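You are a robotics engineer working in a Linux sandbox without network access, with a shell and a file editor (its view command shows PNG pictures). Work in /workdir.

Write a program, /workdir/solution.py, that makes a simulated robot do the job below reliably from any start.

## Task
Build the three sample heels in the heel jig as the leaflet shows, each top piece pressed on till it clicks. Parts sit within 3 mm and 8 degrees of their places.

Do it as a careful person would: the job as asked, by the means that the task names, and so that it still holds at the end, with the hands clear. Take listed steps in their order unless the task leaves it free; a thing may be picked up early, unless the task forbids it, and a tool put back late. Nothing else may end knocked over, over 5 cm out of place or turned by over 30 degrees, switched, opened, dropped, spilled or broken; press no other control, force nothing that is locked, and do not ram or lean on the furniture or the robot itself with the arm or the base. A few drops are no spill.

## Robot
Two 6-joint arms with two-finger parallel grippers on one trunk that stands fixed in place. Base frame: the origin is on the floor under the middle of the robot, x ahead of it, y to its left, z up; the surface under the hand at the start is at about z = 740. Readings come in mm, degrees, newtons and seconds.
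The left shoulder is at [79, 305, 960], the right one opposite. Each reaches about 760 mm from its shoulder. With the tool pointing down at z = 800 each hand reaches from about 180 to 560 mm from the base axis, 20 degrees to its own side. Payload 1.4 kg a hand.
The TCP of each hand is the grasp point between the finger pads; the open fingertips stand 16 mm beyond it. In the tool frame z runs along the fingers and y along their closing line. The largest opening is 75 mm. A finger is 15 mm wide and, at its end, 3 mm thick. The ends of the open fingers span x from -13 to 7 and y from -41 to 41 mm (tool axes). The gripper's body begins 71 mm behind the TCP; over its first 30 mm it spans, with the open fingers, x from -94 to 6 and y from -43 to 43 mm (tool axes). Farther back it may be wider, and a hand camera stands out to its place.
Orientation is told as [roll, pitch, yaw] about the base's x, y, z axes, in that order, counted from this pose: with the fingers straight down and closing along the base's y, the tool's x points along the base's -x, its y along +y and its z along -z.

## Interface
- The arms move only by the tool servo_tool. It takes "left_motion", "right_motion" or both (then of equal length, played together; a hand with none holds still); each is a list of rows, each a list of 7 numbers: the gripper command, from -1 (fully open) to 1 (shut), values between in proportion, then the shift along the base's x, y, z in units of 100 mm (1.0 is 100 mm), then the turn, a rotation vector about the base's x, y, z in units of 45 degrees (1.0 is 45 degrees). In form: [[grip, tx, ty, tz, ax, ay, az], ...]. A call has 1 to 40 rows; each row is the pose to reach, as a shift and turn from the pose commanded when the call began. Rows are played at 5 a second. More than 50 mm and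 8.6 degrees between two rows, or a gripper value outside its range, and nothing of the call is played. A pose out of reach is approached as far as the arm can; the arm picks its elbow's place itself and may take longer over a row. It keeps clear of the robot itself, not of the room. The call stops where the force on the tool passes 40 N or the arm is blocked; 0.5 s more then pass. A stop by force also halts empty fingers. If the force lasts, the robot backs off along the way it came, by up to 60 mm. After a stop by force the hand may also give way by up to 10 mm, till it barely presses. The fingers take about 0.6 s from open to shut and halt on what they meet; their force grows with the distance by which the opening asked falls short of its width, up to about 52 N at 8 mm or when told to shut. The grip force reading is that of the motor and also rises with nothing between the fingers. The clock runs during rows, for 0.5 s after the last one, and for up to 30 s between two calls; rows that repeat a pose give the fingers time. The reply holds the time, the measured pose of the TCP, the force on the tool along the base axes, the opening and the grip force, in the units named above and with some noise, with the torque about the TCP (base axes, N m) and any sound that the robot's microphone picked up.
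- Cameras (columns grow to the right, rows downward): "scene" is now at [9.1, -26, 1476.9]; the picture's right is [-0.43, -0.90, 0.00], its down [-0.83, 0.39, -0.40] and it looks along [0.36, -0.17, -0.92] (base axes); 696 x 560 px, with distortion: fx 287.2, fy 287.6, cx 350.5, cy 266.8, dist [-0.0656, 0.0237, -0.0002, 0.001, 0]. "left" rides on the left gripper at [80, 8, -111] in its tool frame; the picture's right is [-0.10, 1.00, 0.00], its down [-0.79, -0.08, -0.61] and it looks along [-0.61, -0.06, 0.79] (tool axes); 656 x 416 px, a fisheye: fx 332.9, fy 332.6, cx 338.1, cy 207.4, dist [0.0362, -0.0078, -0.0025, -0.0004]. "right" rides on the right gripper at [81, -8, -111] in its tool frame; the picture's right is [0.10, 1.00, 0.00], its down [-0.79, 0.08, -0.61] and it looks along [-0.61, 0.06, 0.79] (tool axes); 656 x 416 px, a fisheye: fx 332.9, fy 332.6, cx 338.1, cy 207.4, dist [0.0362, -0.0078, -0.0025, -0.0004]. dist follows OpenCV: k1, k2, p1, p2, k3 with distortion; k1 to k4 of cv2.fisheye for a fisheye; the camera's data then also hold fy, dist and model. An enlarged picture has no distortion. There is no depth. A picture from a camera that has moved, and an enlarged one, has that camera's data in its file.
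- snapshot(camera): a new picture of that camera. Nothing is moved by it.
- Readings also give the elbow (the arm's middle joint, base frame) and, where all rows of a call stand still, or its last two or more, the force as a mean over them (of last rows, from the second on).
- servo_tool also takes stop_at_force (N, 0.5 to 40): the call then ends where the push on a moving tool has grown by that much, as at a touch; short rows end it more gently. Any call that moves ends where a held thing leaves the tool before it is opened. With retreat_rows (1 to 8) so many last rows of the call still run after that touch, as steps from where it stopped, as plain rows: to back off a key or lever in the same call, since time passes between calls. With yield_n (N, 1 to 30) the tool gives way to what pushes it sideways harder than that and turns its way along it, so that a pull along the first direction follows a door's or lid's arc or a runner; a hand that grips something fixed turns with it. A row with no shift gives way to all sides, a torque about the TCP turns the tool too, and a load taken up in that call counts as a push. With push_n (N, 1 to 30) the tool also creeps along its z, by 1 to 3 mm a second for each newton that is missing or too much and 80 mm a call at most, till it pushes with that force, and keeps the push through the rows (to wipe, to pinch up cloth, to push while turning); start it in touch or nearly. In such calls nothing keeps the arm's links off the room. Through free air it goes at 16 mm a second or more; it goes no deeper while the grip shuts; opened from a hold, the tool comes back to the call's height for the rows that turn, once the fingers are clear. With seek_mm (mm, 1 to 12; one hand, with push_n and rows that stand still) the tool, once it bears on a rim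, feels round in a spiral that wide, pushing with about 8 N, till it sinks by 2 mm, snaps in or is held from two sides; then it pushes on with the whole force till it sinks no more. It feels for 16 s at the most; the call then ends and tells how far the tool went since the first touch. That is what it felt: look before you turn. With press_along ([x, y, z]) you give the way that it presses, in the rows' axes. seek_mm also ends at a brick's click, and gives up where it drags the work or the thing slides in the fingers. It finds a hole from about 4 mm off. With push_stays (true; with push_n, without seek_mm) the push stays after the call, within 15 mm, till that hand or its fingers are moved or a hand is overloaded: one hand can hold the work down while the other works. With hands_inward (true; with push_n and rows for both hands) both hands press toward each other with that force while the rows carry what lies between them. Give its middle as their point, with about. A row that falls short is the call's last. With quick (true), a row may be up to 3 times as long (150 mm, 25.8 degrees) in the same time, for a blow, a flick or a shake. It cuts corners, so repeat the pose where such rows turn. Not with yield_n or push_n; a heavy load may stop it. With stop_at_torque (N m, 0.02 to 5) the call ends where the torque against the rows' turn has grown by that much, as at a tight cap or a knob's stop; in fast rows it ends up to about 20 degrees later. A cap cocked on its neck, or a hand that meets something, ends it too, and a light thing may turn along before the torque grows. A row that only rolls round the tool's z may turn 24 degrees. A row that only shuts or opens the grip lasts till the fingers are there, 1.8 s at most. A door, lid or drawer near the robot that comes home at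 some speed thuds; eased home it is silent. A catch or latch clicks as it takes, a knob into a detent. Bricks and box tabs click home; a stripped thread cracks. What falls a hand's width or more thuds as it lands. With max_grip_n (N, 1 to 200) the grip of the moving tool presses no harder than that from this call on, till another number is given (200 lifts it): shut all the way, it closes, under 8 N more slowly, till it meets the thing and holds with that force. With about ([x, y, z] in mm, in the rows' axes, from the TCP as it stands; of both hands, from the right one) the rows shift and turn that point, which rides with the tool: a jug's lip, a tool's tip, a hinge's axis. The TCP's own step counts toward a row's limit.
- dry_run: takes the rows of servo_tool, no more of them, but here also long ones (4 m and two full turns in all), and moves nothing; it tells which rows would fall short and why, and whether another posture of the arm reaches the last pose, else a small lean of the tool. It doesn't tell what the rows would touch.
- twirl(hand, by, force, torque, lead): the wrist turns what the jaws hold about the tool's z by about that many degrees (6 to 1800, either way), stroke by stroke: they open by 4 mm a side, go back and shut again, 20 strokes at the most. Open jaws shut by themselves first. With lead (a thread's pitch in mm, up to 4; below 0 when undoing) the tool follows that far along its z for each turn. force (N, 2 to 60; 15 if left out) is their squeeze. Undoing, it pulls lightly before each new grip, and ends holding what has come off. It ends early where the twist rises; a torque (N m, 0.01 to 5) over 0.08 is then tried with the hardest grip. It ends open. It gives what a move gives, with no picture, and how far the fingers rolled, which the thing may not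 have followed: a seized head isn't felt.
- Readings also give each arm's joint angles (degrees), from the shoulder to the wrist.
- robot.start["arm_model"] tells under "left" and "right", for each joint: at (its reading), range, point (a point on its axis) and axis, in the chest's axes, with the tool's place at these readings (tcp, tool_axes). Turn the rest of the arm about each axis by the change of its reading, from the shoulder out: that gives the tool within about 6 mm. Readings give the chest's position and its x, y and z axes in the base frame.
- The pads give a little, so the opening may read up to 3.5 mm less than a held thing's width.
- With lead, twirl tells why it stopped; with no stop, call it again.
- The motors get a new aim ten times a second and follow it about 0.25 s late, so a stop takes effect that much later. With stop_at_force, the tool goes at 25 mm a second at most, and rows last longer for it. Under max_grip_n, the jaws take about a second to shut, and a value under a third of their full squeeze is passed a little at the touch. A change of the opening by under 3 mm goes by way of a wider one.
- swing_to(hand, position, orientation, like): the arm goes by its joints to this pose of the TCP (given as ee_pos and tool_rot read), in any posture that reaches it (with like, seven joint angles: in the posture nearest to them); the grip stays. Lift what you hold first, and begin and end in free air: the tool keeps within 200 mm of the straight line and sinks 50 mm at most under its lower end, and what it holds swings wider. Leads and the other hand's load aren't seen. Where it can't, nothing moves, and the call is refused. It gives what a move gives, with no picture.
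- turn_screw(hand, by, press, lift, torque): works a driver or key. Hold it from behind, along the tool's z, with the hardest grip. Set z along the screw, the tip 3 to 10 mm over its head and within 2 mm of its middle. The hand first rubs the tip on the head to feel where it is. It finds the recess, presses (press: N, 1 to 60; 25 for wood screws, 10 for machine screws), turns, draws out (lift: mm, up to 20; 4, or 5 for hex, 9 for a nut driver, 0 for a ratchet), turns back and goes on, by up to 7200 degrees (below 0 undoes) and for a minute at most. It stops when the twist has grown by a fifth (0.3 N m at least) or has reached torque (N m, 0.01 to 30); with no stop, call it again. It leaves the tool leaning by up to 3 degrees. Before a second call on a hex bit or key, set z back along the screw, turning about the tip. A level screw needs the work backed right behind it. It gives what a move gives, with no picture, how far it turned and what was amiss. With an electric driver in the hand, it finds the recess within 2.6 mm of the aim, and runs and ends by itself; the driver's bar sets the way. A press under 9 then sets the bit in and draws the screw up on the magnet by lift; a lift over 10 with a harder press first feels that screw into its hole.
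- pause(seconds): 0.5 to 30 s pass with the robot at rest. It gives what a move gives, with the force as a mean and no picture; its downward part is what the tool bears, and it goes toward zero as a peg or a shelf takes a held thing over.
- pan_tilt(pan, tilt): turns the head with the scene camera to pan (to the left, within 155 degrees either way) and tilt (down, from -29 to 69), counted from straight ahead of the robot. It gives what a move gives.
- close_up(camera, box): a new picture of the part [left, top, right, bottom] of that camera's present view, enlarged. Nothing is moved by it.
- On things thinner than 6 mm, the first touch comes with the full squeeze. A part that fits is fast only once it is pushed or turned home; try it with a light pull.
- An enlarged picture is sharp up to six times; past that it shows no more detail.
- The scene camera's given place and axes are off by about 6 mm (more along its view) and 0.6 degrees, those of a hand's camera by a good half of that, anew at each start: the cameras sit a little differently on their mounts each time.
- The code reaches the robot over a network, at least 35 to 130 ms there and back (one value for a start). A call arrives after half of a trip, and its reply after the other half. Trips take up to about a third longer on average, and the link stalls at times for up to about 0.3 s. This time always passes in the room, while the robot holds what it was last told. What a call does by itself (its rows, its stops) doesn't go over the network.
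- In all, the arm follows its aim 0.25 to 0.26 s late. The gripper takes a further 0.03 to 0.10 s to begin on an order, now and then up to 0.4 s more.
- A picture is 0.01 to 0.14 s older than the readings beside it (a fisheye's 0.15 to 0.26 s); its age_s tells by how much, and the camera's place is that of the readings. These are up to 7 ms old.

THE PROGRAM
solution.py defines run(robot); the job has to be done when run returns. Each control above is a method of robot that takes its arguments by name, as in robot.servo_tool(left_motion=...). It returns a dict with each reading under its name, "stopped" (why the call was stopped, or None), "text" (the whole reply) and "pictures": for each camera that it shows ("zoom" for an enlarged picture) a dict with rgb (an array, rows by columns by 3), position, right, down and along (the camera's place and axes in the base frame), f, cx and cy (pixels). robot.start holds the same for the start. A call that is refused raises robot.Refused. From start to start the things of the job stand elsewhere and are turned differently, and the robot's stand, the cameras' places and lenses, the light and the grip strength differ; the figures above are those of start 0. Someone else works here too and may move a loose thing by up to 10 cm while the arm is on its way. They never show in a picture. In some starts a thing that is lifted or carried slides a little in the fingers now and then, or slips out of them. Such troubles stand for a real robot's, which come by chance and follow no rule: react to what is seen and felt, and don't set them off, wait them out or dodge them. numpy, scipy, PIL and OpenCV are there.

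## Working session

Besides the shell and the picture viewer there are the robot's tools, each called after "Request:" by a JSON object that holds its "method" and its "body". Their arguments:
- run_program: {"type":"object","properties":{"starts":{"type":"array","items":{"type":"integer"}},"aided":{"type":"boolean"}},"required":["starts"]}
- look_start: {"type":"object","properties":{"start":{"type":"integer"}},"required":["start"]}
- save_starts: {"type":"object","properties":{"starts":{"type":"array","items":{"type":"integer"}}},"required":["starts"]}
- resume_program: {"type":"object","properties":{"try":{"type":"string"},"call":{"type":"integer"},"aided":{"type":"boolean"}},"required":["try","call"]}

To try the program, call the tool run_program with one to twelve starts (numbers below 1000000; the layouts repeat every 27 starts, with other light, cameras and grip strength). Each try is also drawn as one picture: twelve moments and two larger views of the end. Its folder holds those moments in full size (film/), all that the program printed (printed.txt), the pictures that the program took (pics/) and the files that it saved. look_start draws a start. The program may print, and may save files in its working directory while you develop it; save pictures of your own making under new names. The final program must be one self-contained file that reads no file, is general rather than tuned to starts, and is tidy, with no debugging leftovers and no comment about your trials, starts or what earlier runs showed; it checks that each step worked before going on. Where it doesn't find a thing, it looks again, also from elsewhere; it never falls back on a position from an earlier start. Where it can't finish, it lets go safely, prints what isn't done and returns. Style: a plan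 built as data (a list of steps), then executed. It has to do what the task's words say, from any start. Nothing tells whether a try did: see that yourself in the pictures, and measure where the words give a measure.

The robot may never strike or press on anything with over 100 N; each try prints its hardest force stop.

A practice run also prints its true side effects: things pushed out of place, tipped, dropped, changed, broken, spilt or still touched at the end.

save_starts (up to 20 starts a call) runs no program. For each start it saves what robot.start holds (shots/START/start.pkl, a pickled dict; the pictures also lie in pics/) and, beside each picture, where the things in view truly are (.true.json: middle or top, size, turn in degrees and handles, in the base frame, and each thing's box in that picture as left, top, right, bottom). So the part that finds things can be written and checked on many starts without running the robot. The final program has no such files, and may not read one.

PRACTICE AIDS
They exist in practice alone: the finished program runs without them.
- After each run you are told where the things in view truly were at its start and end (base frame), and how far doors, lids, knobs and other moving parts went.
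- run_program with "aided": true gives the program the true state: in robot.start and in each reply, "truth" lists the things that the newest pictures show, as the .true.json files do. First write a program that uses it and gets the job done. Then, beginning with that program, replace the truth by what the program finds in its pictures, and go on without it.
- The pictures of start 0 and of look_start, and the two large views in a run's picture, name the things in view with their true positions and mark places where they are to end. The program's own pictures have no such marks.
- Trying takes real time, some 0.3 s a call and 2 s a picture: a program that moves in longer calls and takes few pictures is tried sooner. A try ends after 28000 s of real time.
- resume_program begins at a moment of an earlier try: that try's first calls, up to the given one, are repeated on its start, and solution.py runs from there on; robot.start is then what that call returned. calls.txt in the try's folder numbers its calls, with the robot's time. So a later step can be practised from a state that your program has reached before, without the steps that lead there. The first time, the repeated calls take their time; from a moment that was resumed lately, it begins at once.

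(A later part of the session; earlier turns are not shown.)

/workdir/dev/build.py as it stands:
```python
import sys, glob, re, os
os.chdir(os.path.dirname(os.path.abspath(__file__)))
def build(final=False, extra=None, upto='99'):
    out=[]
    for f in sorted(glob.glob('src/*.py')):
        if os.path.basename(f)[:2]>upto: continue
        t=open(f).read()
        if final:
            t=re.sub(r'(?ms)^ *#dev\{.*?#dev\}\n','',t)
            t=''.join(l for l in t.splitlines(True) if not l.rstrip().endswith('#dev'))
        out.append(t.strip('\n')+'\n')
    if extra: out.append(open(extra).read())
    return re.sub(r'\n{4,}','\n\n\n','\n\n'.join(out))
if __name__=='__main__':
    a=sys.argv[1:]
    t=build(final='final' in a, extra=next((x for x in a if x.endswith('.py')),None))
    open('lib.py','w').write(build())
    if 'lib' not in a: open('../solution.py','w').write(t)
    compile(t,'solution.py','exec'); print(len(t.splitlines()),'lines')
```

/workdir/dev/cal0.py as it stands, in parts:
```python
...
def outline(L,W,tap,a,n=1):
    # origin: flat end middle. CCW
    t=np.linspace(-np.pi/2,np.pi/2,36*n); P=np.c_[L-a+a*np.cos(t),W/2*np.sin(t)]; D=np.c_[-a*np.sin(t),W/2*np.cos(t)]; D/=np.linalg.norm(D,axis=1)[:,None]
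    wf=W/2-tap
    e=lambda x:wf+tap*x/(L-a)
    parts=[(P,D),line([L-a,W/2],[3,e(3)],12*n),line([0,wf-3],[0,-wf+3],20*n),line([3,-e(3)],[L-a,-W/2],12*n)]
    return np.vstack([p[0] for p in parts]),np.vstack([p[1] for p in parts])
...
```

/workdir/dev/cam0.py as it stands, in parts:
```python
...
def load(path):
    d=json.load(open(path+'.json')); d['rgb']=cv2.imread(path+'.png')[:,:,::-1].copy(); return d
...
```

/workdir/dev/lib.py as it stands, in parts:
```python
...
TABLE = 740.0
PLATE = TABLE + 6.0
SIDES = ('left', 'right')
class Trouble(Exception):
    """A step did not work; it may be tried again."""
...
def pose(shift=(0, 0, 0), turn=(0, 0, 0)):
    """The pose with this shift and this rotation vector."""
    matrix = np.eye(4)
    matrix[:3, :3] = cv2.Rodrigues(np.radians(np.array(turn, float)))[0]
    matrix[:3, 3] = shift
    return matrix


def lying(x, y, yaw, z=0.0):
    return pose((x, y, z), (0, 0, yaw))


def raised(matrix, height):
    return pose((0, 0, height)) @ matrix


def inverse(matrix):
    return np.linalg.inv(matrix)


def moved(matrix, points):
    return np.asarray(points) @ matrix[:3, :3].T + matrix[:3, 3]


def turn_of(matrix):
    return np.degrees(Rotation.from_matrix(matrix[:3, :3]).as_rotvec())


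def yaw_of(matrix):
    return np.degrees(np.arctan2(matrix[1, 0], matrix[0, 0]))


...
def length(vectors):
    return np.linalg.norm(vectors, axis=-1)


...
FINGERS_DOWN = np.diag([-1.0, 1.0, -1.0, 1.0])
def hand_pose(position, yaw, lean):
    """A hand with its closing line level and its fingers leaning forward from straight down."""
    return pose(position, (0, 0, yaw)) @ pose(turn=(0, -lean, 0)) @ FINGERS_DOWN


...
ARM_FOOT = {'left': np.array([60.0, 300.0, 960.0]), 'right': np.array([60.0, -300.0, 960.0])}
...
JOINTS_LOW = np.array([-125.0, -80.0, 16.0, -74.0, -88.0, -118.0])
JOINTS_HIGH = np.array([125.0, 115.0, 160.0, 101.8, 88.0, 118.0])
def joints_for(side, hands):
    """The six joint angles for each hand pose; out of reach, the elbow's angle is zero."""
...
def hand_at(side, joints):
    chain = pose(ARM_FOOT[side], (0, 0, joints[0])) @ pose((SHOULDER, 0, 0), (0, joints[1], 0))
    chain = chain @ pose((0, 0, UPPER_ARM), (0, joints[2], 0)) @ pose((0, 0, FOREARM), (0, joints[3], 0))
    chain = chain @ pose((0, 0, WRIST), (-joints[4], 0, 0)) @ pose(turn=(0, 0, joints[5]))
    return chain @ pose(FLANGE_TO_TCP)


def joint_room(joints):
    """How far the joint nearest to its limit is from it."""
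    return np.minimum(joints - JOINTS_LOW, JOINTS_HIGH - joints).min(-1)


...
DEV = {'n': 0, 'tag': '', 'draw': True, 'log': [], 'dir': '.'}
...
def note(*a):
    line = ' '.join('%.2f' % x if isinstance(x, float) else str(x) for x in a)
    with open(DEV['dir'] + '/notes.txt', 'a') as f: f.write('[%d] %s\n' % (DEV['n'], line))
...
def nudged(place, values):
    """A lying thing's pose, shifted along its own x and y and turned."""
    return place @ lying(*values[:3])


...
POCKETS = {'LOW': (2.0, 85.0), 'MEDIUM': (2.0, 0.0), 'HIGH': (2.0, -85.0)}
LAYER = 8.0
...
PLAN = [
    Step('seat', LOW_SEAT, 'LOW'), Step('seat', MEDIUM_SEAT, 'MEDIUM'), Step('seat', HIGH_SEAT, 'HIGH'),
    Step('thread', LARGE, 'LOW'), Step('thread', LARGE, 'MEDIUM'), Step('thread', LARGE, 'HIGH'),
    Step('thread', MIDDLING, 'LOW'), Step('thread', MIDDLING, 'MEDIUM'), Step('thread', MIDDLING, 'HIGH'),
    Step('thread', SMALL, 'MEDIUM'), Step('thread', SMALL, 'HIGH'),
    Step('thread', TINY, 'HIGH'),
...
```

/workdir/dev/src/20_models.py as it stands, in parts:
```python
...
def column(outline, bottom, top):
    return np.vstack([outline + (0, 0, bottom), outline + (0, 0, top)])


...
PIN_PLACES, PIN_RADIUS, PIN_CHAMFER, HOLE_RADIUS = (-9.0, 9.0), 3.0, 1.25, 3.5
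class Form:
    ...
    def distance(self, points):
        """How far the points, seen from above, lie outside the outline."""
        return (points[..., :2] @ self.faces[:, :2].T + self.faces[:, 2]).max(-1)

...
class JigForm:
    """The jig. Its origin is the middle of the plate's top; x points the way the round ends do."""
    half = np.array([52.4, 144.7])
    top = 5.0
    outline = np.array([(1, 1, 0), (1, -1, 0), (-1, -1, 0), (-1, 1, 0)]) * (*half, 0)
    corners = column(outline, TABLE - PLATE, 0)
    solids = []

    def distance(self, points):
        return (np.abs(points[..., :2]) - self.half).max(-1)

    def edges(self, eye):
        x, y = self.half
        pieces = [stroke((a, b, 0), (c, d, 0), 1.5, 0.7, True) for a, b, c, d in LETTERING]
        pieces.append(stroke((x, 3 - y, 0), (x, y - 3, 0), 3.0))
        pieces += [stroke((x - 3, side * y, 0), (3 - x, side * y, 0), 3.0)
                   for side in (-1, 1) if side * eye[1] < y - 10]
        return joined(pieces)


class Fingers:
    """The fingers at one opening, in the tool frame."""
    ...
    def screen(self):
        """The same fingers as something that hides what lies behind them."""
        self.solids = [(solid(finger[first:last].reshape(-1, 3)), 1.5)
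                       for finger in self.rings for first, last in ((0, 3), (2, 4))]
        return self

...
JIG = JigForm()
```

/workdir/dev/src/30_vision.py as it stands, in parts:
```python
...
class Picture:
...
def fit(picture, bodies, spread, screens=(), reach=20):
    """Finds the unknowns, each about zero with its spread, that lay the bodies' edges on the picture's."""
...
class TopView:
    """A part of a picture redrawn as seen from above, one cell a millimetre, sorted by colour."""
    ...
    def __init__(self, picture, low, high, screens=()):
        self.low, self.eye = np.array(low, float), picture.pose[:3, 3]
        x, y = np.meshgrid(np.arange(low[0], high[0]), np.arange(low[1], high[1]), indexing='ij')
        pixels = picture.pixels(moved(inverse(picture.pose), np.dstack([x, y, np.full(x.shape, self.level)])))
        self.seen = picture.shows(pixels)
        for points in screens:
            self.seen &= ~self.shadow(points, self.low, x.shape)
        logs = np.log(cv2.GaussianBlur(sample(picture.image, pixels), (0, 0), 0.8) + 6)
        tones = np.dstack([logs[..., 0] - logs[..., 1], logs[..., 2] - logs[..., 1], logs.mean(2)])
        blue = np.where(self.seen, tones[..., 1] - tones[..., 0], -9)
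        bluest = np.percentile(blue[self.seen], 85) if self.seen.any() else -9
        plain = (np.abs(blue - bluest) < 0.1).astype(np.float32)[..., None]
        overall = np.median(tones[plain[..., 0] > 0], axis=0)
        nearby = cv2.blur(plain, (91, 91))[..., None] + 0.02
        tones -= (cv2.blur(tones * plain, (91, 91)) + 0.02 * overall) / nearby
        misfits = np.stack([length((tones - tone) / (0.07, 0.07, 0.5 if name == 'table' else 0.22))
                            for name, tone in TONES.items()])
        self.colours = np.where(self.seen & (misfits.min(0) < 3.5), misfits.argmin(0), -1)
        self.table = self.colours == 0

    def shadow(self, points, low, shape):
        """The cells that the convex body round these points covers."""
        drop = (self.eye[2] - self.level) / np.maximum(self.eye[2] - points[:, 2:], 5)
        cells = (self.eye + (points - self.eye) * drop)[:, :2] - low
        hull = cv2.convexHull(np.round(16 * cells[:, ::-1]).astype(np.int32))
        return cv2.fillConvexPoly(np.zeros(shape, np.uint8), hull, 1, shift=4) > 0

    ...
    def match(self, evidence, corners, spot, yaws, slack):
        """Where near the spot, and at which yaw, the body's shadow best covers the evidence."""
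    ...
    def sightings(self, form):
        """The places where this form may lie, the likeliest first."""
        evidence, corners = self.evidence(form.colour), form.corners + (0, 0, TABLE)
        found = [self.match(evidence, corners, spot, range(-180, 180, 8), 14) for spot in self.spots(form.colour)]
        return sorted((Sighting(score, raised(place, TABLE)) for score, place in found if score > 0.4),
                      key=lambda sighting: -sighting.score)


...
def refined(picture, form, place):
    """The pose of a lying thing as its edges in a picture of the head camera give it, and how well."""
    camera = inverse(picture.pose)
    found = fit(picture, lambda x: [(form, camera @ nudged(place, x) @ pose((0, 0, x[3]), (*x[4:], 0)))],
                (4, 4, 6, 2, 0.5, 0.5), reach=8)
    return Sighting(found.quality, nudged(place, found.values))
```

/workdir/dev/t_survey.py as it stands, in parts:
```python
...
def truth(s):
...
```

View /tmp/s.png

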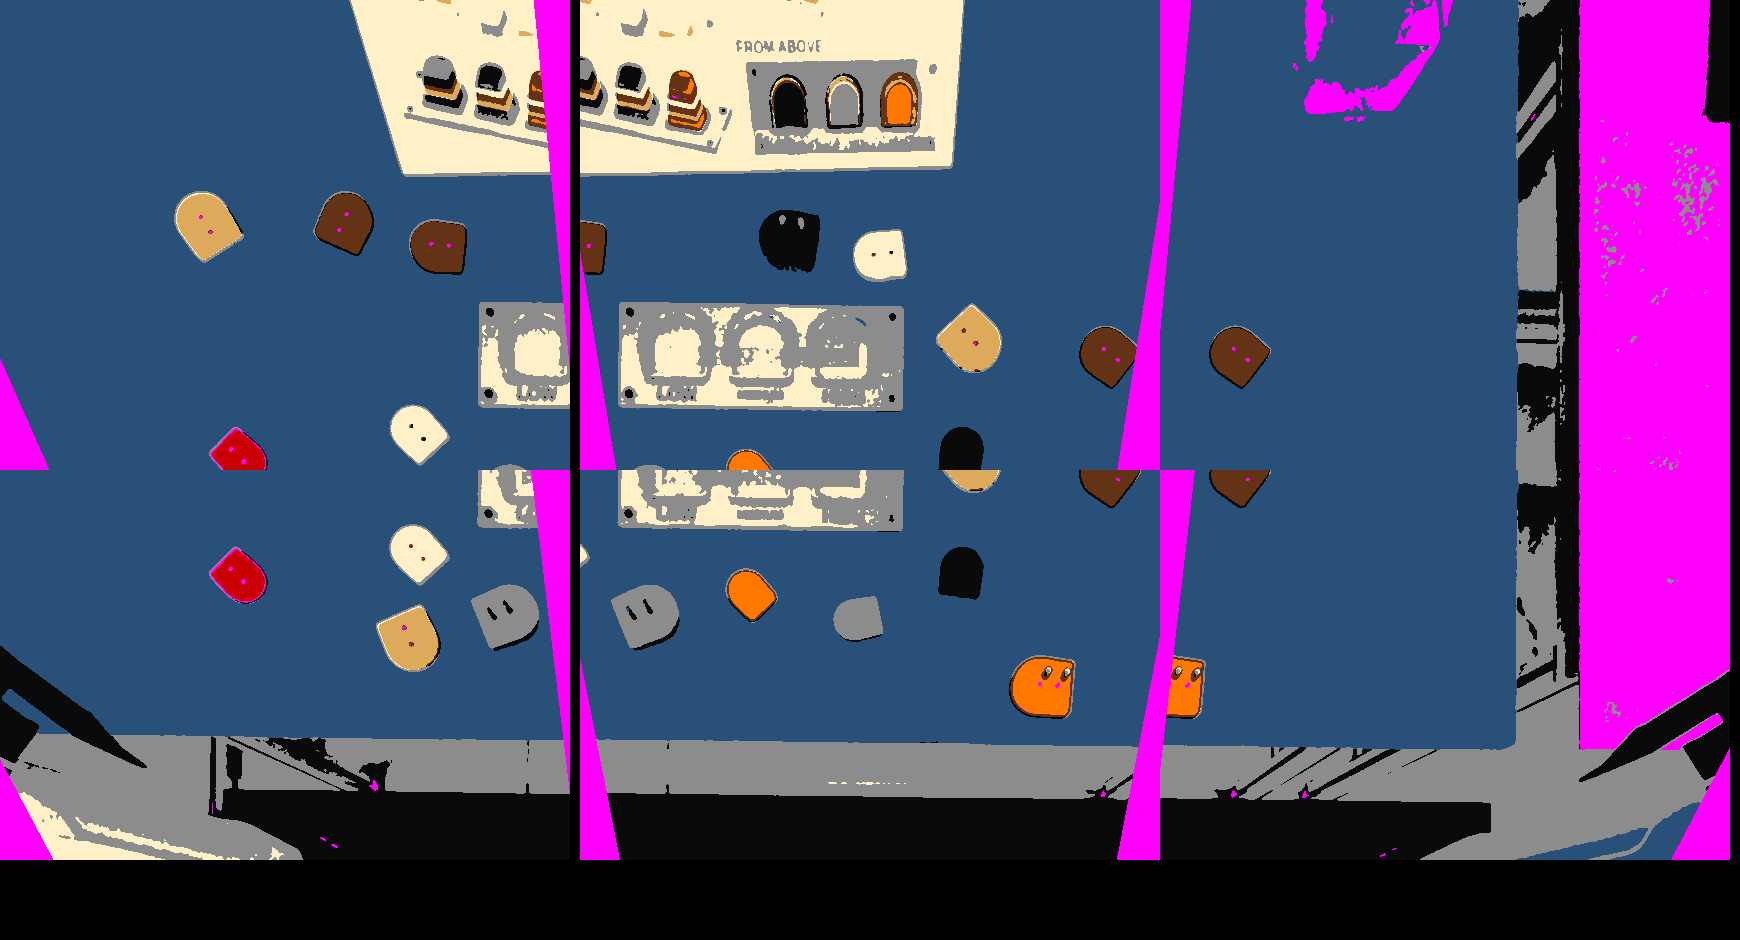

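```bash
cd /workdir/dev; python3 - <<'E'
import re
t=open('src/30_vision.py').read()
old=t[t.index("        blue = np.where(self.seen"):t.index("        nearby = cv2.blur")]
new='''        blue = np.where(self.seen, 2 * tones[..., 1] - tones[..., 0], -9)
        bluest = np.percentile(blue[self.seen], 85) if self.seen.any() else -9
        overall = np.median(tones[np.abs(blue - bluest) < 0.12], axis=0)
        plain = (self.seen & (length((tones - overall) / (0.07, 0.07, 0.6)) < 1)).astype(np.float32)[..., None]
'''
t=t.replace(old,new)
open('src/30_vision.py','w').write(t)
E
cat > src/40_arm.py <<'E'
# ----------------------------------------------------------------------------------------- arms

WIDEST = 75.0
SLACK = np.array([0.3, 1.0, 0.5, 0.55, 0.4, 0.5])
STILL = np.array([0.03, 0.03, 0.04, 0.08, 0.08, 0.2])
# How far a hand may be from where it is believed to be: x, y, z and three turns.
UNSEEN_DOUBT = np.array([12.0, 12.0, 8.0, 4.0, 4.0, 4.0])
TRAVEL_DOUBT = np.array([6.0, 6.0, 4.0, 1.5, 1.5, 1.5])
NUDGE_DOUBT = np.array([2.0, 2.0, 2.0, 0.7, 0.7, 0.7])


def line(start, goal, stride, turn_stride=5.0):
    """Poses on the straight way from the start (left out) to the goal."""
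    shift, turn = goal[:3, 3] - start[:3, 3], turn_of(goal @ inverse(start))
    count = int(max(1, np.ceil(length(shift) / stride), np.ceil(length(turn) / turn_stride)))
    poses = [pose(turn=turn * n / count) @ start for n in range(1, count + 1)]
    for n, between in enumerate(poses, 1):
        between[:3, 3] = start[:3, 3] + shift * n / count
    return poses


def hand_balls(side, gap):
    """Balls (x, y, z, radius in the tool frame) that stand for the hand and the wrist."""
    rings = Fingers(gap).rings
    levels = [rings[:, n] + share * (rings[:, n + 1] - rings[:, n])
              for n in range(3) for share in (0, 0.33, 0.67)]
    fingers = np.concatenate(levels).reshape(-1, 3)
    body = [(x, y, z, 12) for x in (-82, -44, -6) for y in (-33, 0, 33) for z in (-80, -105)]
    camera = (80, 8 if side == 'left' else -8, -111, 21)
    return np.vstack([np.c_[fingers, np.zeros(len(fingers))], body, camera,
                      (35, 0, -115, 20), (-44, 0, -135, 33), (-44, 0, -175, 38)])


class Arm:
    """One arm: it knows its true pose as the camera last told it, and leads its sticky joints."""

    def __init__(self, robot, side):
        self.robot, self.side = robot, side
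        self.read(robot.start)
        self.aim = self.reading
        self.lens = Picture(robot.start['pictures'][side])
        self.stated_mount = self.mount = inverse(self.reading) @ self.lens.pose
        self.correction, self.doubt = np.zeros(6), UNSEEN_DOUBT
        self.sag, self.slack, self.heading = np.zeros(6), SLACK, np.zeros(6)
        self.opening, self.load = WIDEST, None
        self.parked = self.measured = False

    def read(self, reply):
        self.reading = pose(reply[f'{self.side}_ee_pos'])
        self.reading[:3, :3] = Rotation.from_euler('xyz', reply[f'{self.side}_tool_rot'], degrees=True).as_matrix()
        self.reading = self.reading @ FINGERS_DOWN
        self.gap = reply[f'{self.side}_finger_gap']
        self.force = np.array(reply[f'{self.side}_ft_force'])
        self.reply = reply

    def twist(self, position, correction):
        outward = position - ARM_FOOT[self.side]
        return moved(lying(0, 0, np.degrees(np.arctan2(outward[1], outward[0]))), correction[3:])

    def true_pose(self, change=0.0):
        correction = self.correction + change
        true = pose(turn=self.twist(self.reading[:3, 3], correction)) @ self.reading
        true[:3, 3] = self.reading[:3, 3] + correction[:3]
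        return true

    def as_read(self, true):
        position = true[:3, 3] - self.correction[:3]
        reading = pose(turn=-self.twist(position, self.correction)) @ true
        reading[:3, 3] = position
        return reading

    def correct(self, change):
        self.correction, self.doubt = self.correction + change, NUDGE_DOUBT

    def camera(self, change=0.0):
        """Takes the base frame into the hand camera's."""
        return inverse(self.true_pose(change) @ self.mount)

    def look(self, points, margin=15):
        """An enlarged picture of these points, given in the base frame."""
        box = self.lens.box(moved(self.camera(), points), margin)
        picture = Picture(self.robot.close_up(camera=self.side, box=box)['pictures']['zoom'])
        self.reading = picture.pose @ inverse(self.stated_mount)
        picture.pose = inverse(self.camera())
        return picture

    def screens(self):
        """What hides things from the hand camera: the fingers and their load."""
        seen = inverse(self.mount)
        hiding = [(Fingers(self.gap).screen(), seen)]
        return hiding + ([(self.load.form, seen @ self.load.pose)] if self.load else [])

    def measure_mount(self):
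        """Finds from the fingers' edges where the camera truly sits on the hand."""
        fingers = Fingers(self.gap)
        picture = self.look(moved(self.true_pose(), fingers.rings[:, :3].reshape(-1, 3)), 25)
        found = fit(picture, lambda x: [(fingers, inverse(self.mount) @ pose(x[:3], x[3:]))],
                    (3, 3, 3, 0.35, 0.35, 0.35), reach=40)
        note('mount', self.side, found.values, found.quality)  #dev
        if found.quality > 0.6:
            self.mount, self.measured = inverse(pose(found.values[:3], found.values[3:])) @ self.mount, True

    def play(self, aims, **limits):
        """Sends the commanded pose through these poses. Tells whether all of them were played."""
        poses = [self.aim]
        for aim in aims:
            poses += line(poses[-1], aim, 48, 8.3)
        grip = 1 - 2 * self.opening / WIDEST
        for first in range(1, len(poses), 40):
            chunk = poses[first:first + 40]
            rows = [[grip, *((aim - self.aim)[:3, 3] / 100), *(turn_of(aim @ inverse(self.aim)) / 45)] for aim in chunk]
            self.read(self.robot.servo_tool(**{f'{self.side}_motion': np.array(rows).tolist()}, **limits))
            self.aim, self.parked = chunk[-1], False
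            if self.reply['stopped'] or 'sound' in self.reply['text'].lower() or limits: note('  TEXT', self.reply['stopped'], self.reply['text'][:260].replace('\n', ' | '))  #dev
            if self.reply['stopped']:
                self.aim, self.heading = self.reading, np.zeros(6)
                return False
        return True

    def follow(self, path, learn=True, **limits):
        """Takes the hand through these true poses; each joint is led by what its friction takes."""
        first = joints = joints_for(self.side, self.reading)
        lead, heading, aims = joints_for(self.side, self.aim) - joints, np.zeros(6), []
        for true in path:
            wanted = joints_for(self.side, self.as_read(true))
            going = np.abs(wanted - joints) > STILL
            heading = np.where(going, np.sign(wanted - joints), heading)
            lead = np.where(going, self.sag + heading * self.slack, lead)
            joints = np.where(going, wanted, joints)
            aims.append(hand_at(self.side, np.clip(joints + lead, JOINTS_LOW, JOINTS_HIGH)))
        done = self.play(aims + aims[-1:], **limits)
        surprise = np.abs(heading) * (joints_for(self.side, self.aim) - joints_for(self.side, self.reading) - lead)
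        DEV['log'].append(dict(k='move', side=self.side, first=first, wanted=joints, lead=lead, heading=heading, got=joints_for(self.side, self.reading), learn=learn, t=self.reply['t']))  #dev
        note('  move', (self.true_pose() - path[-1])[:3, 3], turn_of(self.true_pose() @ inverse(path[-1])), 'F', self.force, 'sur', surprise, 'dq', joints - first)  #dev
        if done and learn:
            reversed_nearby = (heading == -self.heading) & (np.abs(joints - first).max() < 4)
            slack = np.clip(self.slack + 0.35 * reversed_nearby * heading * surprise, 0.5 * SLACK, 1.5 * SLACK)
            self.sag, self.slack = self.sag + surprise - heading * (slack - self.slack), slack
        self.heading = np.where(heading != 0, heading, self.heading)
        return done

    def move(self, goal, stride=12.0, **options):
        if not self.follow(line(self.true_pose(), goal, stride), **options):
            raise Trouble(f'the {self.side} arm was stopped: {self.reply["stopped"]}')

    def travel(self, goal, floor):
        """Goes to a far pose, keeping the hand above floor(points)."""
        balls = hand_balls(self.side, WIDEST)
        if self.load:
            balls = np.vstack([balls, np.c_[moved(self.load.pose, self.load.form.outline), 0 * self.load.form.outline[:, 0]]])

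        def shortfall(hand):
            points = moved(hand, balls[:, :3])
            return max(0.0, (floor(points, balls[:, 3]) + balls[:, 3] - points[:, 2]).max())

        start = self.true_pose()
        ends = np.array([joints_for(self.side, raised(hand, shortfall(hand))) for hand in (start, goal)])
        count = int(max(np.abs(ends[1] - ends[0]).max() / 5, length((goal - start)[:3, 3]) / 30)) + 2
        path = [hand_at(self.side, joints) for joints in np.linspace(*ends, count)]
        for hand in path:
            hand[0, 3] = min(hand[0, 3], max(start[0, 3], goal[0, 3], 520))
        lifts = np.array([shortfall(hand) for hand in path])
        steps = np.arange(count)
        lifts = (lifts - 12 * np.abs(steps[:, None] - steps)).max(1)
        path = [raised(hand, lift) for hand, lift in zip(path, lifts)]
        self.doubt = np.maximum(self.doubt, TRAVEL_DOUBT)
        if not self.follow(line(start, path[0], 15) + path + line(path[-1], goal, 15)):
            raise Trouble(f'the {self.side} arm was stopped: {self.reply["stopped"]}')

    def grip(self, opening):
        self.opening = min(opening, WIDEST)
        self.play([self.aim] * 3)
        note('  grip', opening, self.gap, self.reply[self.side + '_grip_force'])  #dev
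E
cat > src/50_bench.py <<'E'
# ---------------------------------------------------------------------------------------- bench

AREA_LOW, AREA_HIGH = np.array([120, -730]), np.array([900, 730])
TILES = [((x0, y0), (x1, y1)) for x0, x1 in ((140, 490), (410, 830))
         for y0, y1 in ((-710, -180), (-265, 265), (180, 710))]
# The robot's own mounting plate: its front, its half width and its top.
STAND_FRONT, STAND_HALF, STAND_TOP = 165.0, 420.0, 895.0


@dataclass(eq=False)
class Part:
    """A part and its pose: in the base frame when loose, in the tool's when held, else in the jig's."""
    form: Form
    pose: np.ndarray


def rectangle(low, high, z):
    return np.array([(x, y, z) for x in (low[0], high[0]) for y in (low[1], high[1])], float)


class Bench:
    """What is known of the table: the jig, its stacks, the loose parts and the room between them."""

    def __init__(self):
        self.jig, self.loose = None, []
        self.stacks = {pocket: [] for pocket in POCKETS}
        self.bare = self.far_from_fixtures = None

    def built(self):
        return [Part(part.form, self.jig @ part.pose) for stack in self.stacks.values() for part in stack]

    def place_for(self, pocket):
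        """Where the next part of this pocket goes, in the jig's frame."""
        stack = self.stacks[pocket]
        if not stack:
            return lying(*POCKETS[pocket], 0)
        return raised(stack[0].pose, stack[0].form.height + LAYER * (len(stack) - 1))

    def shadows(self):
        """Convex bodies round the jig and what stands in it."""
        bodies = [moved(self.jig, JIG.corners * (1.04, 1.02, 1))]
        return bodies + [moved(part.pose, column(1.1 * part.form.outline, 0, part.form.top)) for part in self.built()]

    def find_jig(self, overview, zoom):
        view = TopView(overview, AREA_LOW, AREA_HIGH)
        covered = (view.seen & ~view.table).astype(np.float32)
        score = cv2.blur(covered, (250, 90)) - 1.5 * cv2.blur(covered, (340, 160))
        score[~view.seen] = -9
        spot = AREA_LOW + np.unravel_index(cv2.blur(score + 0.5 * cv2.blur(covered, (250, 90)), (9, 9)).argmax(), score.shape)
        _, rough = view.match(covered - view.table, JIG.corners + (0, 0, PLATE), spot, range(-30, 31, 2), 25)
        quality, jig = refined(zoom(rectangle(spot - (100, 190), spot + (100, 190), PLATE)), JIG, raised(rough, PLATE))
        note('jig', jig[:2, 3], yaw_of(jig), quality)  #dev
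        if quality < 0.55:
            raise Trouble('the jig was not found')
        self.jig = jig
        self.map_table(view)

    def map_table(self, view):
        """Notes how far each point is inside the table's edge, and how far from the leaflet and the bin."""
        _, labels, stats, _ = cv2.connectedComponentsWithStats(view.table.astype(np.uint8), connectivity=4)
        cells = cv2.findNonZero((labels == 1 + stats[1:, cv2.CC_STAT_AREA].argmax()).astype(np.uint8))
        top = cv2.fillConvexPoly(np.zeros(labels.shape, np.uint8), cv2.convexHull(cells), 1)
        others = top & ~view.table & ~view.shadow(self.shadows()[0], AREA_LOW, labels.shape)
        others[:int(self.jig[0, 3] - AREA_LOW[0])] = 0
        fixtures = cv2.morphologyEx(others, cv2.MORPH_OPEN, np.ones((45, 95), np.uint8))
        self.far_from_fixtures = cv2.distanceTransform(1 - fixtures, cv2.DIST_L2, 5)
        self.bare = cv2.distanceTransform(top & ~fixtures, cv2.DIST_L2, 5)

    def find_parts(self, pictures, wanted):
        """Lists as loose the wanted forms, each where it shows best. Returns those not found."""
        seen = []
        for picture, (low, high) in pictures:
            view = TopView(picture, np.subtract(low, 30), np.add(high, 30), self.shadows())
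            for form in dict.fromkeys(wanted):
                for score, place in view.sightings(form):
                    if self.lookup(self.bare, place[:3, 3]) > 10:
                        quality, place = refined(picture, form, place)
                        seen.append((score * quality, Part(form, place)))
        self.loose, missing = [], list(wanted)
        for score, part in sorted(seen, key=lambda entry: -entry[0]):
            apart = all(length((part.pose - other.pose)[:2, 3]) > 30 for other in self.loose)
            if score > 0.38 and apart and part.form in missing:
                self.loose.append(part)
                missing.remove(part.form)
                note('part', part.form.name, part.pose[:2, 3], yaw_of(part.pose), score)  #dev
        return missing

    @staticmethod
    def lookup(table, points):
        cells = np.clip(points[..., :2] - AREA_LOW, 0, np.subtract(table.shape, 1)).astype(int)
        return table[cells[..., 0], cells[..., 1]]

    @staticmethod
    def from_stand(points):
        return np.maximum(points[..., 0] - STAND_FRONT, np.abs(points[..., 1]) - STAND_HALF)

    def clearance(self, points, radii, things):
        """The least room between these balls and the things, the jig, the fixtures and the robot."""
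        heights = points[..., 2]
        room = [np.maximum(self.from_stand(points), heights - STAND_TOP),
                np.where(radii > 0, heights - TABLE, 99),
                self.lookup(self.far_from_fixtures, points) + 0.4 * np.maximum(heights - TABLE - 60, 0) - 8]
        for thing in [Part(JIG, self.jig), *things]:
            local = moved(inverse(thing.pose), points)
            room.append(np.maximum(thing.form.distance(local), local[..., 2] - thing.form.height))
            if thing.form.pins:
                beside = length(np.maximum(np.abs(local[..., :2]) - (PIN_PLACES[1], 0), 0)) - PIN_RADIUS
                room.append(np.maximum(beside, local[..., 2] - thing.form.pins))
        return (np.min(room, 0) - radii).min(-1)

    def floor(self, points, radii):
        """The height that a travelling hand keeps above, at each of these points."""
        over_stand = self.from_stand(points) - radii < 20
        if self.jig is None:
            return np.where(over_stand, STAND_TOP + 15, TABLE + 110)
        tallest_loose = TABLE + max([part.form.top for part in self.loose], default=10)
        tallest_built = max([part.pose[2, 3] + part.form.top for part in self.built()], default=PLATE + JIG.height)
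        over_jig = JIG.distance(moved(inverse(self.jig), points)) - radii < 30
        level = np.where(over_jig, max(tallest_built, tallest_loose), tallest_loose) + 24
        return np.where(over_stand, STAND_TOP + 15, level)
E
python3 - <<'E'
t=open('/workdir/dev/src/20_models.py').read()
t=t.replace("    top = 5.0\n","    height, pins = 5.0, 0.0\n")
open('/workdir/dev/src/20_models.py','w').write(t)
E
cat > src/60_routes.py <<'E'
# --------------------------------------------------------------------------------------- routes

Grasp = namedtuple('Grasp', 'pose width opening cost')
Route = namedtuple('Route', 'cost side grasp spot')
LEANS = (-25, -12, 0, 10, 18, 25, 30, 35, 40, 45, 49)
# The hand's yaw against the part's, with what a grasp that is askew or lengthwise costs.
TURNS = {quarter + skew: abs(skew) * 0.5 + (quarter % 180 != 0)
         for quarter in (0, 90, 180, 270) for skew in (0, -12, 12, -24, 24)}
SPOTS = np.array([(x, y) for x in range(250, 600, 30) for y in range(-555, 560, 30)], float)
SPOT_YAWS = np.arange(-180, 180, 15)
PAD = np.array([-1.0, 0.0, 13.0])
HOVER = 70.0
REGRASP_COST, DETOUR_COST, BLOCKED = 25.0, 90.0, 1e4


def grasp_for(form, turn, lean):
    """The hand's pose in the part's frame. A seat is held high enough to clear its pocket's rim."""
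    frame = lying(form.hub - 4, 0, turn)
    rim = moved(inverse(frame), np.vstack([form.rim.points, form.outline]))
    between = rim[np.abs(rim[:, 0]) < 8, 1]
    hand = hand_pose((0, 0, 0), 0, lean)
    lowest = moved(hand, Fingers(0).rings[0, 0])[:, 2].min()
    hand[:3, 3] = -moved(hand, PAD)[0], (between.max() + between.min()) / 2, (6.8 if form.pins else 1.3) - lowest
    width = np.ptp(between)
    cost = TURNS[turn] + 0.15 * abs(lean - 10) + 0.6 * max(lean - 33, -lean, 0) + max(width - 60, 0)
    return Grasp(frame @ hand, width, min(width + 16, WIDEST), cost)


class Router:
    """Chooses the arm and the grasp for a part, and a spot to put it down on if it needs a new grasp."""

    def __init__(self, bench):
        self.bench, self.known = bench, {}

    def grasps(self, form, turns):
        for key in ((form, turn, lean) for turn in turns for lean in LEANS):
            if key not in self.known:
                self.known[key] = grasp_for(*key)
            yield self.known[key]

    def strain(self, side, hands):
        """What it costs the arm to reach each of these poses, and to hover over it."""
        room = np.minimum(*(joint_room(joints_for(side, raised(hands, lift))) for lift in (0, HOVER)))
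        return np.where(room > 7, 0.025 * np.maximum(32 - room, 0)**2, BLOCKED)

    def crowding(self, side, hands, grasp, things, opening=None):
        """What it costs to stand with the open hand so near to other things."""
        balls = hand_balls(side, opening or grasp.opening)
        points = np.swapaxes(hands[..., :3, :3] @ balls[:, :3].T, -1, -2) + hands[..., None, :3, 3]
        room = self.bench.clearance(points, balls[:, 3], things)
        return np.where(room > 1, 0.2 * np.maximum(12 - room, 0)**2, BLOCKED)

    def holds(self, form, place, turns, things):
        """The arms and grasps that can hold the form at this place, as routes."""
        routes = []
        for grasp in self.grasps(form, turns):
            for side in SIDES:
                cost = grasp.cost + self.strain(side, place @ grasp.pose)
                if cost < BLOCKED:
                    cost += self.crowding(side, place @ grasp.pose, grasp, things)
                    routes += [Route(cost, side, grasp, None)] if cost < BLOCKED else []
        return sorted(routes, key=lambda route: route.cost)

    def finishes(self, form, pocket, others):
        """The arms and grasps that can set the form into its pocket."""
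        place = raised(self.bench.jig @ self.bench.place_for(pocket), 0 if self.bench.stacks[pocket] else JIG.height)
        own = len(self.bench.stacks[pocket])
        things = others + [Part(part.form, self.bench.jig @ part.pose)
                           for name, stack in self.bench.stacks.items() if name != pocket for part in stack]
        return self.holds(form, raised(place, 0 if own else 3), (0,), things)

    def free_spots(self, others):
        points = np.c_[SPOTS, np.full(len(SPOTS), TABLE)]
        room = self.bench.clearance(points[:, None], np.zeros(1), others)
        return SPOTS[(room > 52) & (self.bench.lookup(self.bench.bare, points) > 70)]

    def detour(self, starts, finishes, others, things):
        """The cheapest of these starts, with a spot from which one of the finishes can take the part."""
        spots = self.free_spots(others)
        places = np.array([lying(x, y, yaw, TABLE) for x, y in spots for yaw in SPOT_YAWS]).reshape(-1, 4, 4)
        if not (len(places) and starts):
            return None
        middle = DETOUR_COST + 0.1 * length(places[:, :2, 3] - (360, 0))
        legs = [np.array([route.cost + self.strain(route.side, places @ route.grasp.pose) for route in routes])
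                .reshape(-1, len(places)) for routes in (starts, finishes)]
        rough = legs[0].min(0) + np.vstack([legs[1], middle]).min(0)
        chosen = np.argsort(rough)[:500]
        for leg, routes in zip(legs, (starts, finishes)):
            for costs, route in zip(leg, routes):
                open_to = chosen[costs[chosen] < BLOCKED]
                if len(open_to):
                    costs[open_to] += self.crowding(route.side, places[open_to] @ route.grasp.pose, route.grasp, things)
        totals = (legs[0].min(0) + np.vstack([legs[1], middle]).min(0))[chosen]
        best = chosen[totals.argmin()]
        route = starts[legs[0][:, best].argmin()]._replace(cost=totals.min() + REGRASP_COST, spot=places[best])
        return route if totals.min() < BLOCKED else None

    def route(self, part, pocket, also=()):
        """The next move for this part on its way to the pocket, or None."""
        others = [other for other in self.bench.loose if other is not part]
        things = others + self.bench.built() + list(also)
        finishes = self.finishes(part.form, pocket, others)
        starts = self.holds(part.form, part.pose, TURNS, things)
        routes = [start._replace(cost=start.cost + finish.cost - start.grasp.cost)
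                  for start in starts for finish in finishes if start.side == finish.side and start.grasp is finish.grasp]
        if min([route.cost for route in routes], default=BLOCKED) > REGRASP_COST + 10:
            routes.append(self.detour(starts[:14], finishes, others, things))
        return min(filter(None, routes), key=lambda route: route.cost, default=None)
E
cat > t_plan.py <<'E'
from t_survey import *
from cam0 import Cam
# plan on true layouts; jig and table map from the raw start picture
for s in map(int,sys.argv[1:]):
    d=pickle.load(open(f'../shots/{s}/start.pkl','rb')); p=Picture(d['pictures']['scene']); b=Bench()
    try: b.find_jig(p,lambda pts:p)
    except Trouble:
        import lib; old=lib.refined; lib.refined=lambda pic,f,pl:(1,pl); b.find_jig(p,lambda pts:p); lib.refined=old
    b.loose=[Part(f,P) for f,P in truth(s)]
    m=np.ones(b.bare.shape,np.uint8); m[int(max(q.pose[0,3] for q in b.loose if abs(q.pose[1,3]-b.jig[1,3])<260)+65-120):]=0
    b.far_from_fixtures=cv2.distanceTransform(m,cv2.DIST_L2,5); b.far_from_fixtures[:,:int(b.jig[1,3]+730-260)]=99; b.far_from_fixtures[:,int(b.jig[1,3]+730+260):]=99
    r=Router(b); out=[]; t0=time.time()
    for st in PLAN:
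        txt=''
        for k in range(4):
            c=[(r.route(q,st.pocket),q) for q in b.loose if q.form is st.form]; c=[x for x in c if x[0]]
            if not c:
                q=next(q for q in b.loose if q.form is st.form); txt+='FAIL%s'%q.pose[:2,3].round(); break
            ro,q=min(c,key=lambda x:x[0].cost); key=next(k for k,v in r.known.items() if v is ro.grasp)
            txt+='%s%d/%d'%(ro.side[0],key[1],key[2])+('>' if ro.spot is not None else '(%d)'%ro.cost)
            if ro.spot is None: break
            q.pose=ro.spot
        b.loose.remove(q); b.stacks[st.pocket].append(Part(q.form,b.place_for(st.pocket))); out.append(txt)
    print(s,b.jig[:2,3].round(),round(yaw_of(b.jig)),' '.join(out),round(time.time()-t0))
E
python3 build.py lib; python3 t_plan.py 0 1 4 9 17 18 19
```

```text
990 lines
0 [520. -90.] 0 l180/10>r0/30(3) r0/18(2) r270/35>r0/10(1) r0/30(3) r180/10>r0/18(2) l180/35>r0/10(0) l0/30(3) r0/18(1) r0/10(3) r0/18(1) r180/10>r0/10(1) r270/30>r0/18(1) r282/45>r0/30(3) FAIL[685. -78.] l90/30>r0/18(2) 28
1 [503. 113.] -1 l270/40>l0/10(0) l0/10(2) r0/30(4) l0/40(12) l180/10>l0/10(1) r180/18>l0/25(2) l0/40(8) r0/45(17) l270/30>l0/25(2) l0/18(1) r270/40>l0/25(2) l90/10>l0/25(2) l0/25(2) r0/45(19) l0/25(2) 24
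4 [530. -37.] 0 l90/10>l0/25(3) r90/30>r0/30(3) r180/35>r0/18(5) l0/25(2) r0/25(3) r180/18>r0/18(2) l0/18(29) l270/35>r0/30(3) FAIL[ 747. -300.] r0/30(3) r0/18(7) l0/10>r0/18(1) r180/10>l0/25(2) r0/30(3) l180/10>r0/18(1) 19
9 [509. -97.] 0 l0/30(4) r0/18(2) r0/35(5) l0/30(3) r204/40>r0/18(1) FAIL[714. 185.] r0/25(2) l0/45(14) l180/10>r0/10(0) r90/25>r0/18(1) l90/30>r0/10(0) l0/25>r0/10(0) r0/25(2) r180/35>r0/18(3) l0/18>r0/18(1) 27
17 [523.   6.] 0 l0/18(2) r180/18>l0/30(3) r0/18(3) l0/18(1) r180/10>l0/30(3) r-24/45>r0/18(2) l0/18(12) r180/10>l0/30(3) l180/10>r0/25(2) l180/18>r0/30(4) r270/35>r0/25(2) l180/10>r0/25(2) r0/45(15) r180/35>l0/30(3) l168/45>r0/25(2) 35
18 [519.   1.] 0 l0/18(2) l0/30(4) r270/30>r0/18(2) l0/18(1) l0/30(5) FAIL[645.  -0.] l0/18(10) r180/10>l0/30(3) l78/40>r0/18(1) r0/30(3) l180/10>r0/18(1) l0/45(13) r180/10>l0/18(1) r156/45>l0/30(3) r0/30(3) 24
19 [428.  62.] 0 l0/10(1) r180/10>l0/10(0) r0/0(24) l0/10(2) r0/35(6) r0/10(4) l0/10(0) r0/49(28) r270/0>r0/10(0) l0/10(0) r0/10(3) l180/10>r0/10(0) r270/25>l0/10(0) l0/10(0) l0/18(12) 19
```

```bash
cd /workdir/dev; python3 - <<'E'
t=open('src/50_bench.py').read()
t=t.replace("for thing in [Part(JIG, self.jig), *things]:","for thing in things:")
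t=t.replace('''    def built(self):
        return [Part(part.form, self.jig @ part.pose) for stack in self.stacks.values() for part in stack]
''','''    def built(self, but=None):
        return [Part(part.form, self.jig @ part.pose)
                for pocket, stack in self.stacks.items() if pocket != but for part in stack]

    def around(self, part):
        """All that stands on the table but this part."""
        return [Part(JIG, self.jig), *self.built(), *(other for other in self.loose if other is not part)]
''')
open('src/50_bench.py','w').write(t)
t=open('src/60_routes.py').read()
a=t.index("    def finishes(self"); b=t.index("    def detour(self")
t=t[:a]+'''    def finishes(self, part, pocket):
        """The arms and grasps that can set the part into its pocket."""
        things = [other for other in self.bench.loose if other is not part] + self.bench.built(but=pocket)
        return self.holds(part.form, self.bench.jig @ self.bench.place_for(pocket), (0,), things)

    def free_spots(self, things):
        points = np.c_[SPOTS, np.full(len(SPOTS), TABLE)]
        room = self.bench.clearance(points[:, None], np.zeros(1), things)
        return SPOTS[(room > 55) & (self.bench.lookup(self.bench.bare, points) > 70)]

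'''+t[b:]
t=t.replace("def detour(self, starts, finishes, others, things):","def detour(self, starts, finishes, things):").replace("self.free_spots(others)","self.free_spots(things)")
t=t.replace('''        others = [other for other in self.bench.loose if other is not part]
        things = others + self.bench.built() + list(also)
        finishes = self.finishes(part.form, pocket, others)
''','''        things = self.bench.around(part) + list(also)
        finishes = self.finishes(part, pocket)
''').replace("finishes, others, things))","finishes, things))").replace(", things, opening=None):",", things):").replace("opening or grasp.opening","grasp.opening")
open('src/60_routes.py','w').write(t)
E
cat > src/70_job.py <<'E'
# ------------------------------------------------------------------------------------------ job

PARKED = {'left': hand_pose((150, 520, 935), 60, 0), 'right': hand_pose((150, -520, 935), -60, 0)}


def hover_over(hand, height):
    """A pose above this one, drawn back as far as the camera needs to see what is under the fingers."""
    return pose((*(-45 * hand[:2, 2]), height)) @ hand


def fingertips(hand, gap):
    return moved(hand, Fingers(gap).rings[:, 0].reshape(-1, 3))


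class Job:
    def __init__(self, robot):
        self.robot = robot
        self.arms = {side: Arm(robot, side) for side in SIDES}
        self.bench = Bench()
        self.router = Router(self.bench)

    # Looking

    def park(self, arm):
        if not arm.parked:
            arm.travel(PARKED[arm.side], self.bench.floor)
            arm.parked = True

    def survey(self, wanted):
        for arm in self.arms.values():
            self.park(arm)
        self.robot.pan_tilt(pan=0, tilt=58)
        self.robot.pause(seconds=0.5)
        overview = Picture(self.robot.snapshot(camera='scene')['pictures']['scene'])

        def zoom(points):
            box = overview.box(moved(inverse(overview.pose), points), 0)
            return Picture(self.robot.close_up(camera='scene', box=box)['pictures']['zoom'])

        if self.bench.jig is None:
            self.bench.find_jig(overview, zoom)
        return self.bench.find_parts([(zoom(rectangle(*tile, TABLE)), tile) for tile in TILES], wanted)

    def sight(self, arm, part, slack):
        """Looks at a loose part, and learns from it where the hand is."""
        form, spot = part.form, part.pose[:2, 3]
        picture = arm.look(moved(part.pose, column(form.outline * (1 + slack / 28), 0, form.top)))
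        DEV['tag'] = 'sight ' + form.name  #dev
        found = fit(picture, lambda x: [(form, arm.camera(x[:6]) @ nudged(part.pose, x[6:]))],
                    (*arm.doubt, 1, 1, 2), arm.screens(), reach=20 + 4 * slack)
        note('sight', form.name, found.values, found.quality, found.count)  #dev
        if found.quality < 0.65:
            raise Trouble(f'the {form.name} is not where it was')
        arm.correct(found.values[:6])
        part.pose = nudged(part.pose, found.values[6:])

    def sight_load(self, arm, picture):
        """Finds how the part sits between the fingers."""
        load, seen = arm.load, inverse(arm.mount)
        DEV['tag'] = 'load'  #dev
        found = fit(picture, lambda x: [(load.form, seen @ load.pose @ pose(x[:3], x[3:]))],
                    (3, 1, 2, 1.5, 3, 4), arm.screens()[:1], reach=36)
        note('load', found.values, found.quality, found.count, 'gap', arm.gap)  #dev
        if found.quality < 0.5:
            raise Trouble(f'the {load.form.name} is not in the fingers as it should be')
        load.pose = load.pose @ pose(found.values[:3], found.values[3:])

    def sight_pocket(self, arm, pocket):
        """Looks at a pocket, its stack and the hand's load, and learns where the hand is."""
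        bench, stack = self.bench, self.bench.stacks[pocket]
        middle = np.array(POCKETS[pocket])
        points = [moved(bench.jig, rectangle(middle - (32 if stack else 52, 34), middle + (40, 34), 0))]
        if arm.load:
            points.append(moved(arm.true_pose() @ arm.load.pose, column(arm.load.form.outline, 0, arm.load.form.top)))
        points += [moved(bench.jig @ part.pose, [(0, 0, part.form.top)]) for part in stack[:1]]
        picture = arm.look(np.vstack(points), 4 * arm.doubt[3] + 12)
        if arm.load:
            self.sight_load(arm, picture)

        def bodies(x):
            jig = arm.camera(x[:6]) @ bench.jig
            base = jig @ stack[0].pose @ lying(*x[6:9]) @ inverse(stack[0].pose) if stack else None
            return [(JIG, jig)] + [(part.form, base @ (nudged(part.pose, x[6 + 3 * n:]) if n else part.pose))
                                   for n, part in enumerate(stack)]

        neighbours = [(part.form, arm.camera() @ part.pose) for part in bench.built(but=pocket)]
        DEV['tag'] = 'pocket ' + pocket  #dev
        found = fit(picture, bodies, (*arm.doubt, *(0.6, 0.6, 1.5) * len(stack)), arm.screens() + neighbours,
                    reach=20 + 8 * arm.doubt[0])
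        note('pocket', pocket, found.values, found.quality, found.count)  #dev
        if found.quality < 0.5:
            raise Trouble(f'the {pocket} pocket was not seen')
        back = inverse(arm.camera(found.values[:6]) @ bench.jig)
        for part, (_, place) in zip(stack, bodies(found.values)[1:]):
            part.pose = back @ place
        arm.correct(found.values[:6])
        DEV['log'].append(dict(k='look', side=arm.side, q=joints_for(arm.side, arm.reading), corr=arm.correction.copy(), load=arm.load and arm.load.pose.copy(), pocket=pocket))  #dev

    # Handling

    def take_arm(self, side):
        for arm in self.arms.values():
            if arm.side != side:
                self.park(arm)
        return self.arms[side]

    def pick(self, arm, part, grasp):
        arm.opening = grasp.opening
        arm.travel(hover_over(part.pose @ grasp.pose, max(HOVER - 15, part.form.top + 30)), self.bench.floor)
        if not arm.measured:
            arm.measure_mount()
        self.sight(arm, part, 3 * arm.doubt[0])
        over = raised(part.pose @ grasp.pose, part.form.height + 8)
        arm.follow(line(arm.true_pose(), raised(over, max(20, part.form.top - 10)), 15) + line(raised(over, max(20, part.form.top - 10)), over, 10))
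        for _ in range(3):
            self.sight(arm, part, 5)
            miss = inverse(raised(part.pose @ grasp.pose, part.form.height + 8)) @ arm.true_pose()
            if abs(miss[1, 3]) < min(3, (grasp.opening - grasp.width) / 4) and length(miss[:3, 3]) < 5:
                break
            arm.move(raised(part.pose @ grasp.pose, part.form.height + 8))
        for _ in range(3):
            arm.move(part.pose @ grasp.pose, 6)
            if abs((arm.true_pose() - part.pose @ grasp.pose)[2, 3]) < 1.0:
                break
        held = inverse(arm.true_pose()) @ part.pose
        held[1, 3] = inverse(grasp.pose)[1, 3]
        arm.grip(0)
        if not grasp.width - 12 < arm.gap < grasp.width + 4:
            raise Trouble(f'the fingers did not close on the {part.form.name}')
        self.bench.loose.remove(part)
        arm.load = Part(part.form, held)

    def put_down(self, arm, spot):
        load = arm.load
        arm.travel(hover_over(spot @ inverse(load.pose), 35), self.bench.floor)
        self.sight_load(arm, arm.look(moved(arm.true_pose() @ load.pose, column(load.form.outline, 0, load.form.top)), 25))
        goal = spot @ inverse(load.pose)
        arm.move(raised(goal, 10))
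        arm.move(raised(goal, -4), 4, learn=False)
        place = arm.true_pose() @ load.pose
        self.release(arm)
        self.bench.loose.append(Part(load.form, lying(*place[:2, 3], yaw_of(place), TABLE)))
        arm.move(raised(arm.true_pose(), load.form.top + 15))

    def release(self, arm):
        arm.grip(arm.gap + 14)
        arm.load = None

    def hand_for(self, arm, pocket, height):
        """The hand's pose that holds its load this high over its place in the pocket."""
        return raised(self.bench.jig @ self.bench.place_for(pocket), height) @ inverse(arm.load.pose)

    def misfit(self, arm, pocket):
        """The load's pose, seen from its place in the pocket."""
        return inverse(self.bench.jig @ self.bench.place_for(pocket)) @ arm.true_pose() @ arm.load.pose

    def insert(self, arm, step):
        pocket, stack = step.pocket, self.bench.stacks[step.pocket]
        entry = stack[0].form.pins - self.bench.place_for(pocket)[2, 3] if stack else JIG.height
        arm.travel(hover_over(self.hand_for(arm, pocket, entry), 28), self.bench.floor)
        self.sight_pocket(arm, pocket)
        arm.move(self.hand_for(arm, pocket, entry + 12))
        for height in (6, 3, 3, 3, 3):
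            self.sight_pocket(arm, pocket)
            off = self.misfit(arm, pocket)
            note(' OFF', off[:3, 3] - (0, 0, entry), turn_of(off))  #dev
            if length(off[:2, 3]) + 0.16 * abs(yaw_of(off)) < 0.8 and off[2, 3] < entry + 7:
                break
            arm.move(self.hand_for(arm, pocket, entry + height))
        arm.move(self.hand_for(arm, pocket, max(entry - 8, -2)), 3, learn=False)
        self.sight_pocket(arm, pocket)  #dev
        off = self.misfit(arm, pocket)
        note(' IN', off[:3, 3], turn_of(off), 'entry', entry)  #dev
        if step.action == 'cap':
            for depth in (6, 12, 20, 30):
                arm.move(self.hand_for(arm, pocket, -depth), 4, learn=False)
                note(' PRESS', depth, self.misfit(arm, pocket)[:3, 3], arm.force, arm.reply['text'][-200:])  #dev
                if 'click' in arm.reply['text']:
                    break
            arm.move(self.hand_for(arm, pocket, 0), 4, learn=False)
        else:
            arm.move(self.hand_for(arm, pocket, -2), 4, learn=False)
        self.sight_pocket(arm, pocket)  #dev
        off = self.misfit(arm, pocket)
        note(' DOWN', off[:3, 3], turn_of(off))  #dev
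        self.release(arm)
        stack.append(Part(step.form, self.bench.place_for(pocket)))
        arm.move(raised(arm.true_pose(), max(entry, step.form.top) + 12))
        self.sight_pocket(arm, pocket)

    def carry_out(self, step):
        for _ in range(4):
            options = [(self.router.route(part, step.pocket), part) for part in self.bench.loose if part.form is step.form]
            route, part = min((option for option in options if option[0]), key=lambda option: option[0].cost)
            note('== STEP', step.form.name, step.pocket, route.side, next(k[1:] for k, v in self.router.known.items() if v is route.grasp), part.pose[:2, 3], route.spot is not None and route.spot[:2, 3], route.cost)  #dev
            arm = self.take_arm(route.side)
            self.pick(arm, part, route.grasp)
            if route.spot is None:
                return self.insert(arm, step)
            self.put_down(arm, route.spot)


def run(robot):
    job = Job(robot)
    try:
        print([form.name for form in job.survey([step.form for step in PLAN])])
        for step in PLAN:
            job.carry_out(step)
    except Trouble as trouble:
        print(trouble)
    finally:
        pickle.dump(DEV['log'], open('log.pkl', 'wb'))
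E
python3 build.py; python3 t_plan.py 2 3
```

```text
1205 lines
2 [463. -31.] 0 l180/10>l0/10(0) r270/40>r0/18(1) r0/0(17) r0/30(3) l0/18(20) l270/35>r0/10(0) l0/10(0) r0/10(17) l90/35>r0/10(0) l0/25(2) l180/10>r0/10(0) l90/25>r0/10(0) r180/10>l0/10(1) r180/10>r0/18(1) l180/10>r0/10(0) 39
3 [462. -91.] 1 r0/10(20) r0/10(0) r0/10(0) l180/10>r0/18(1) l270/10>r0/10(0) r90/25>r0/10(0) l0/30(10) l180/10>r0/10(0) r180/10>r0/10(0) r0/10(0) r0/18(16) l0/10>r0/10(0) r0/18(1) r0/10(2) l12/45>r0/10(0) 43
```

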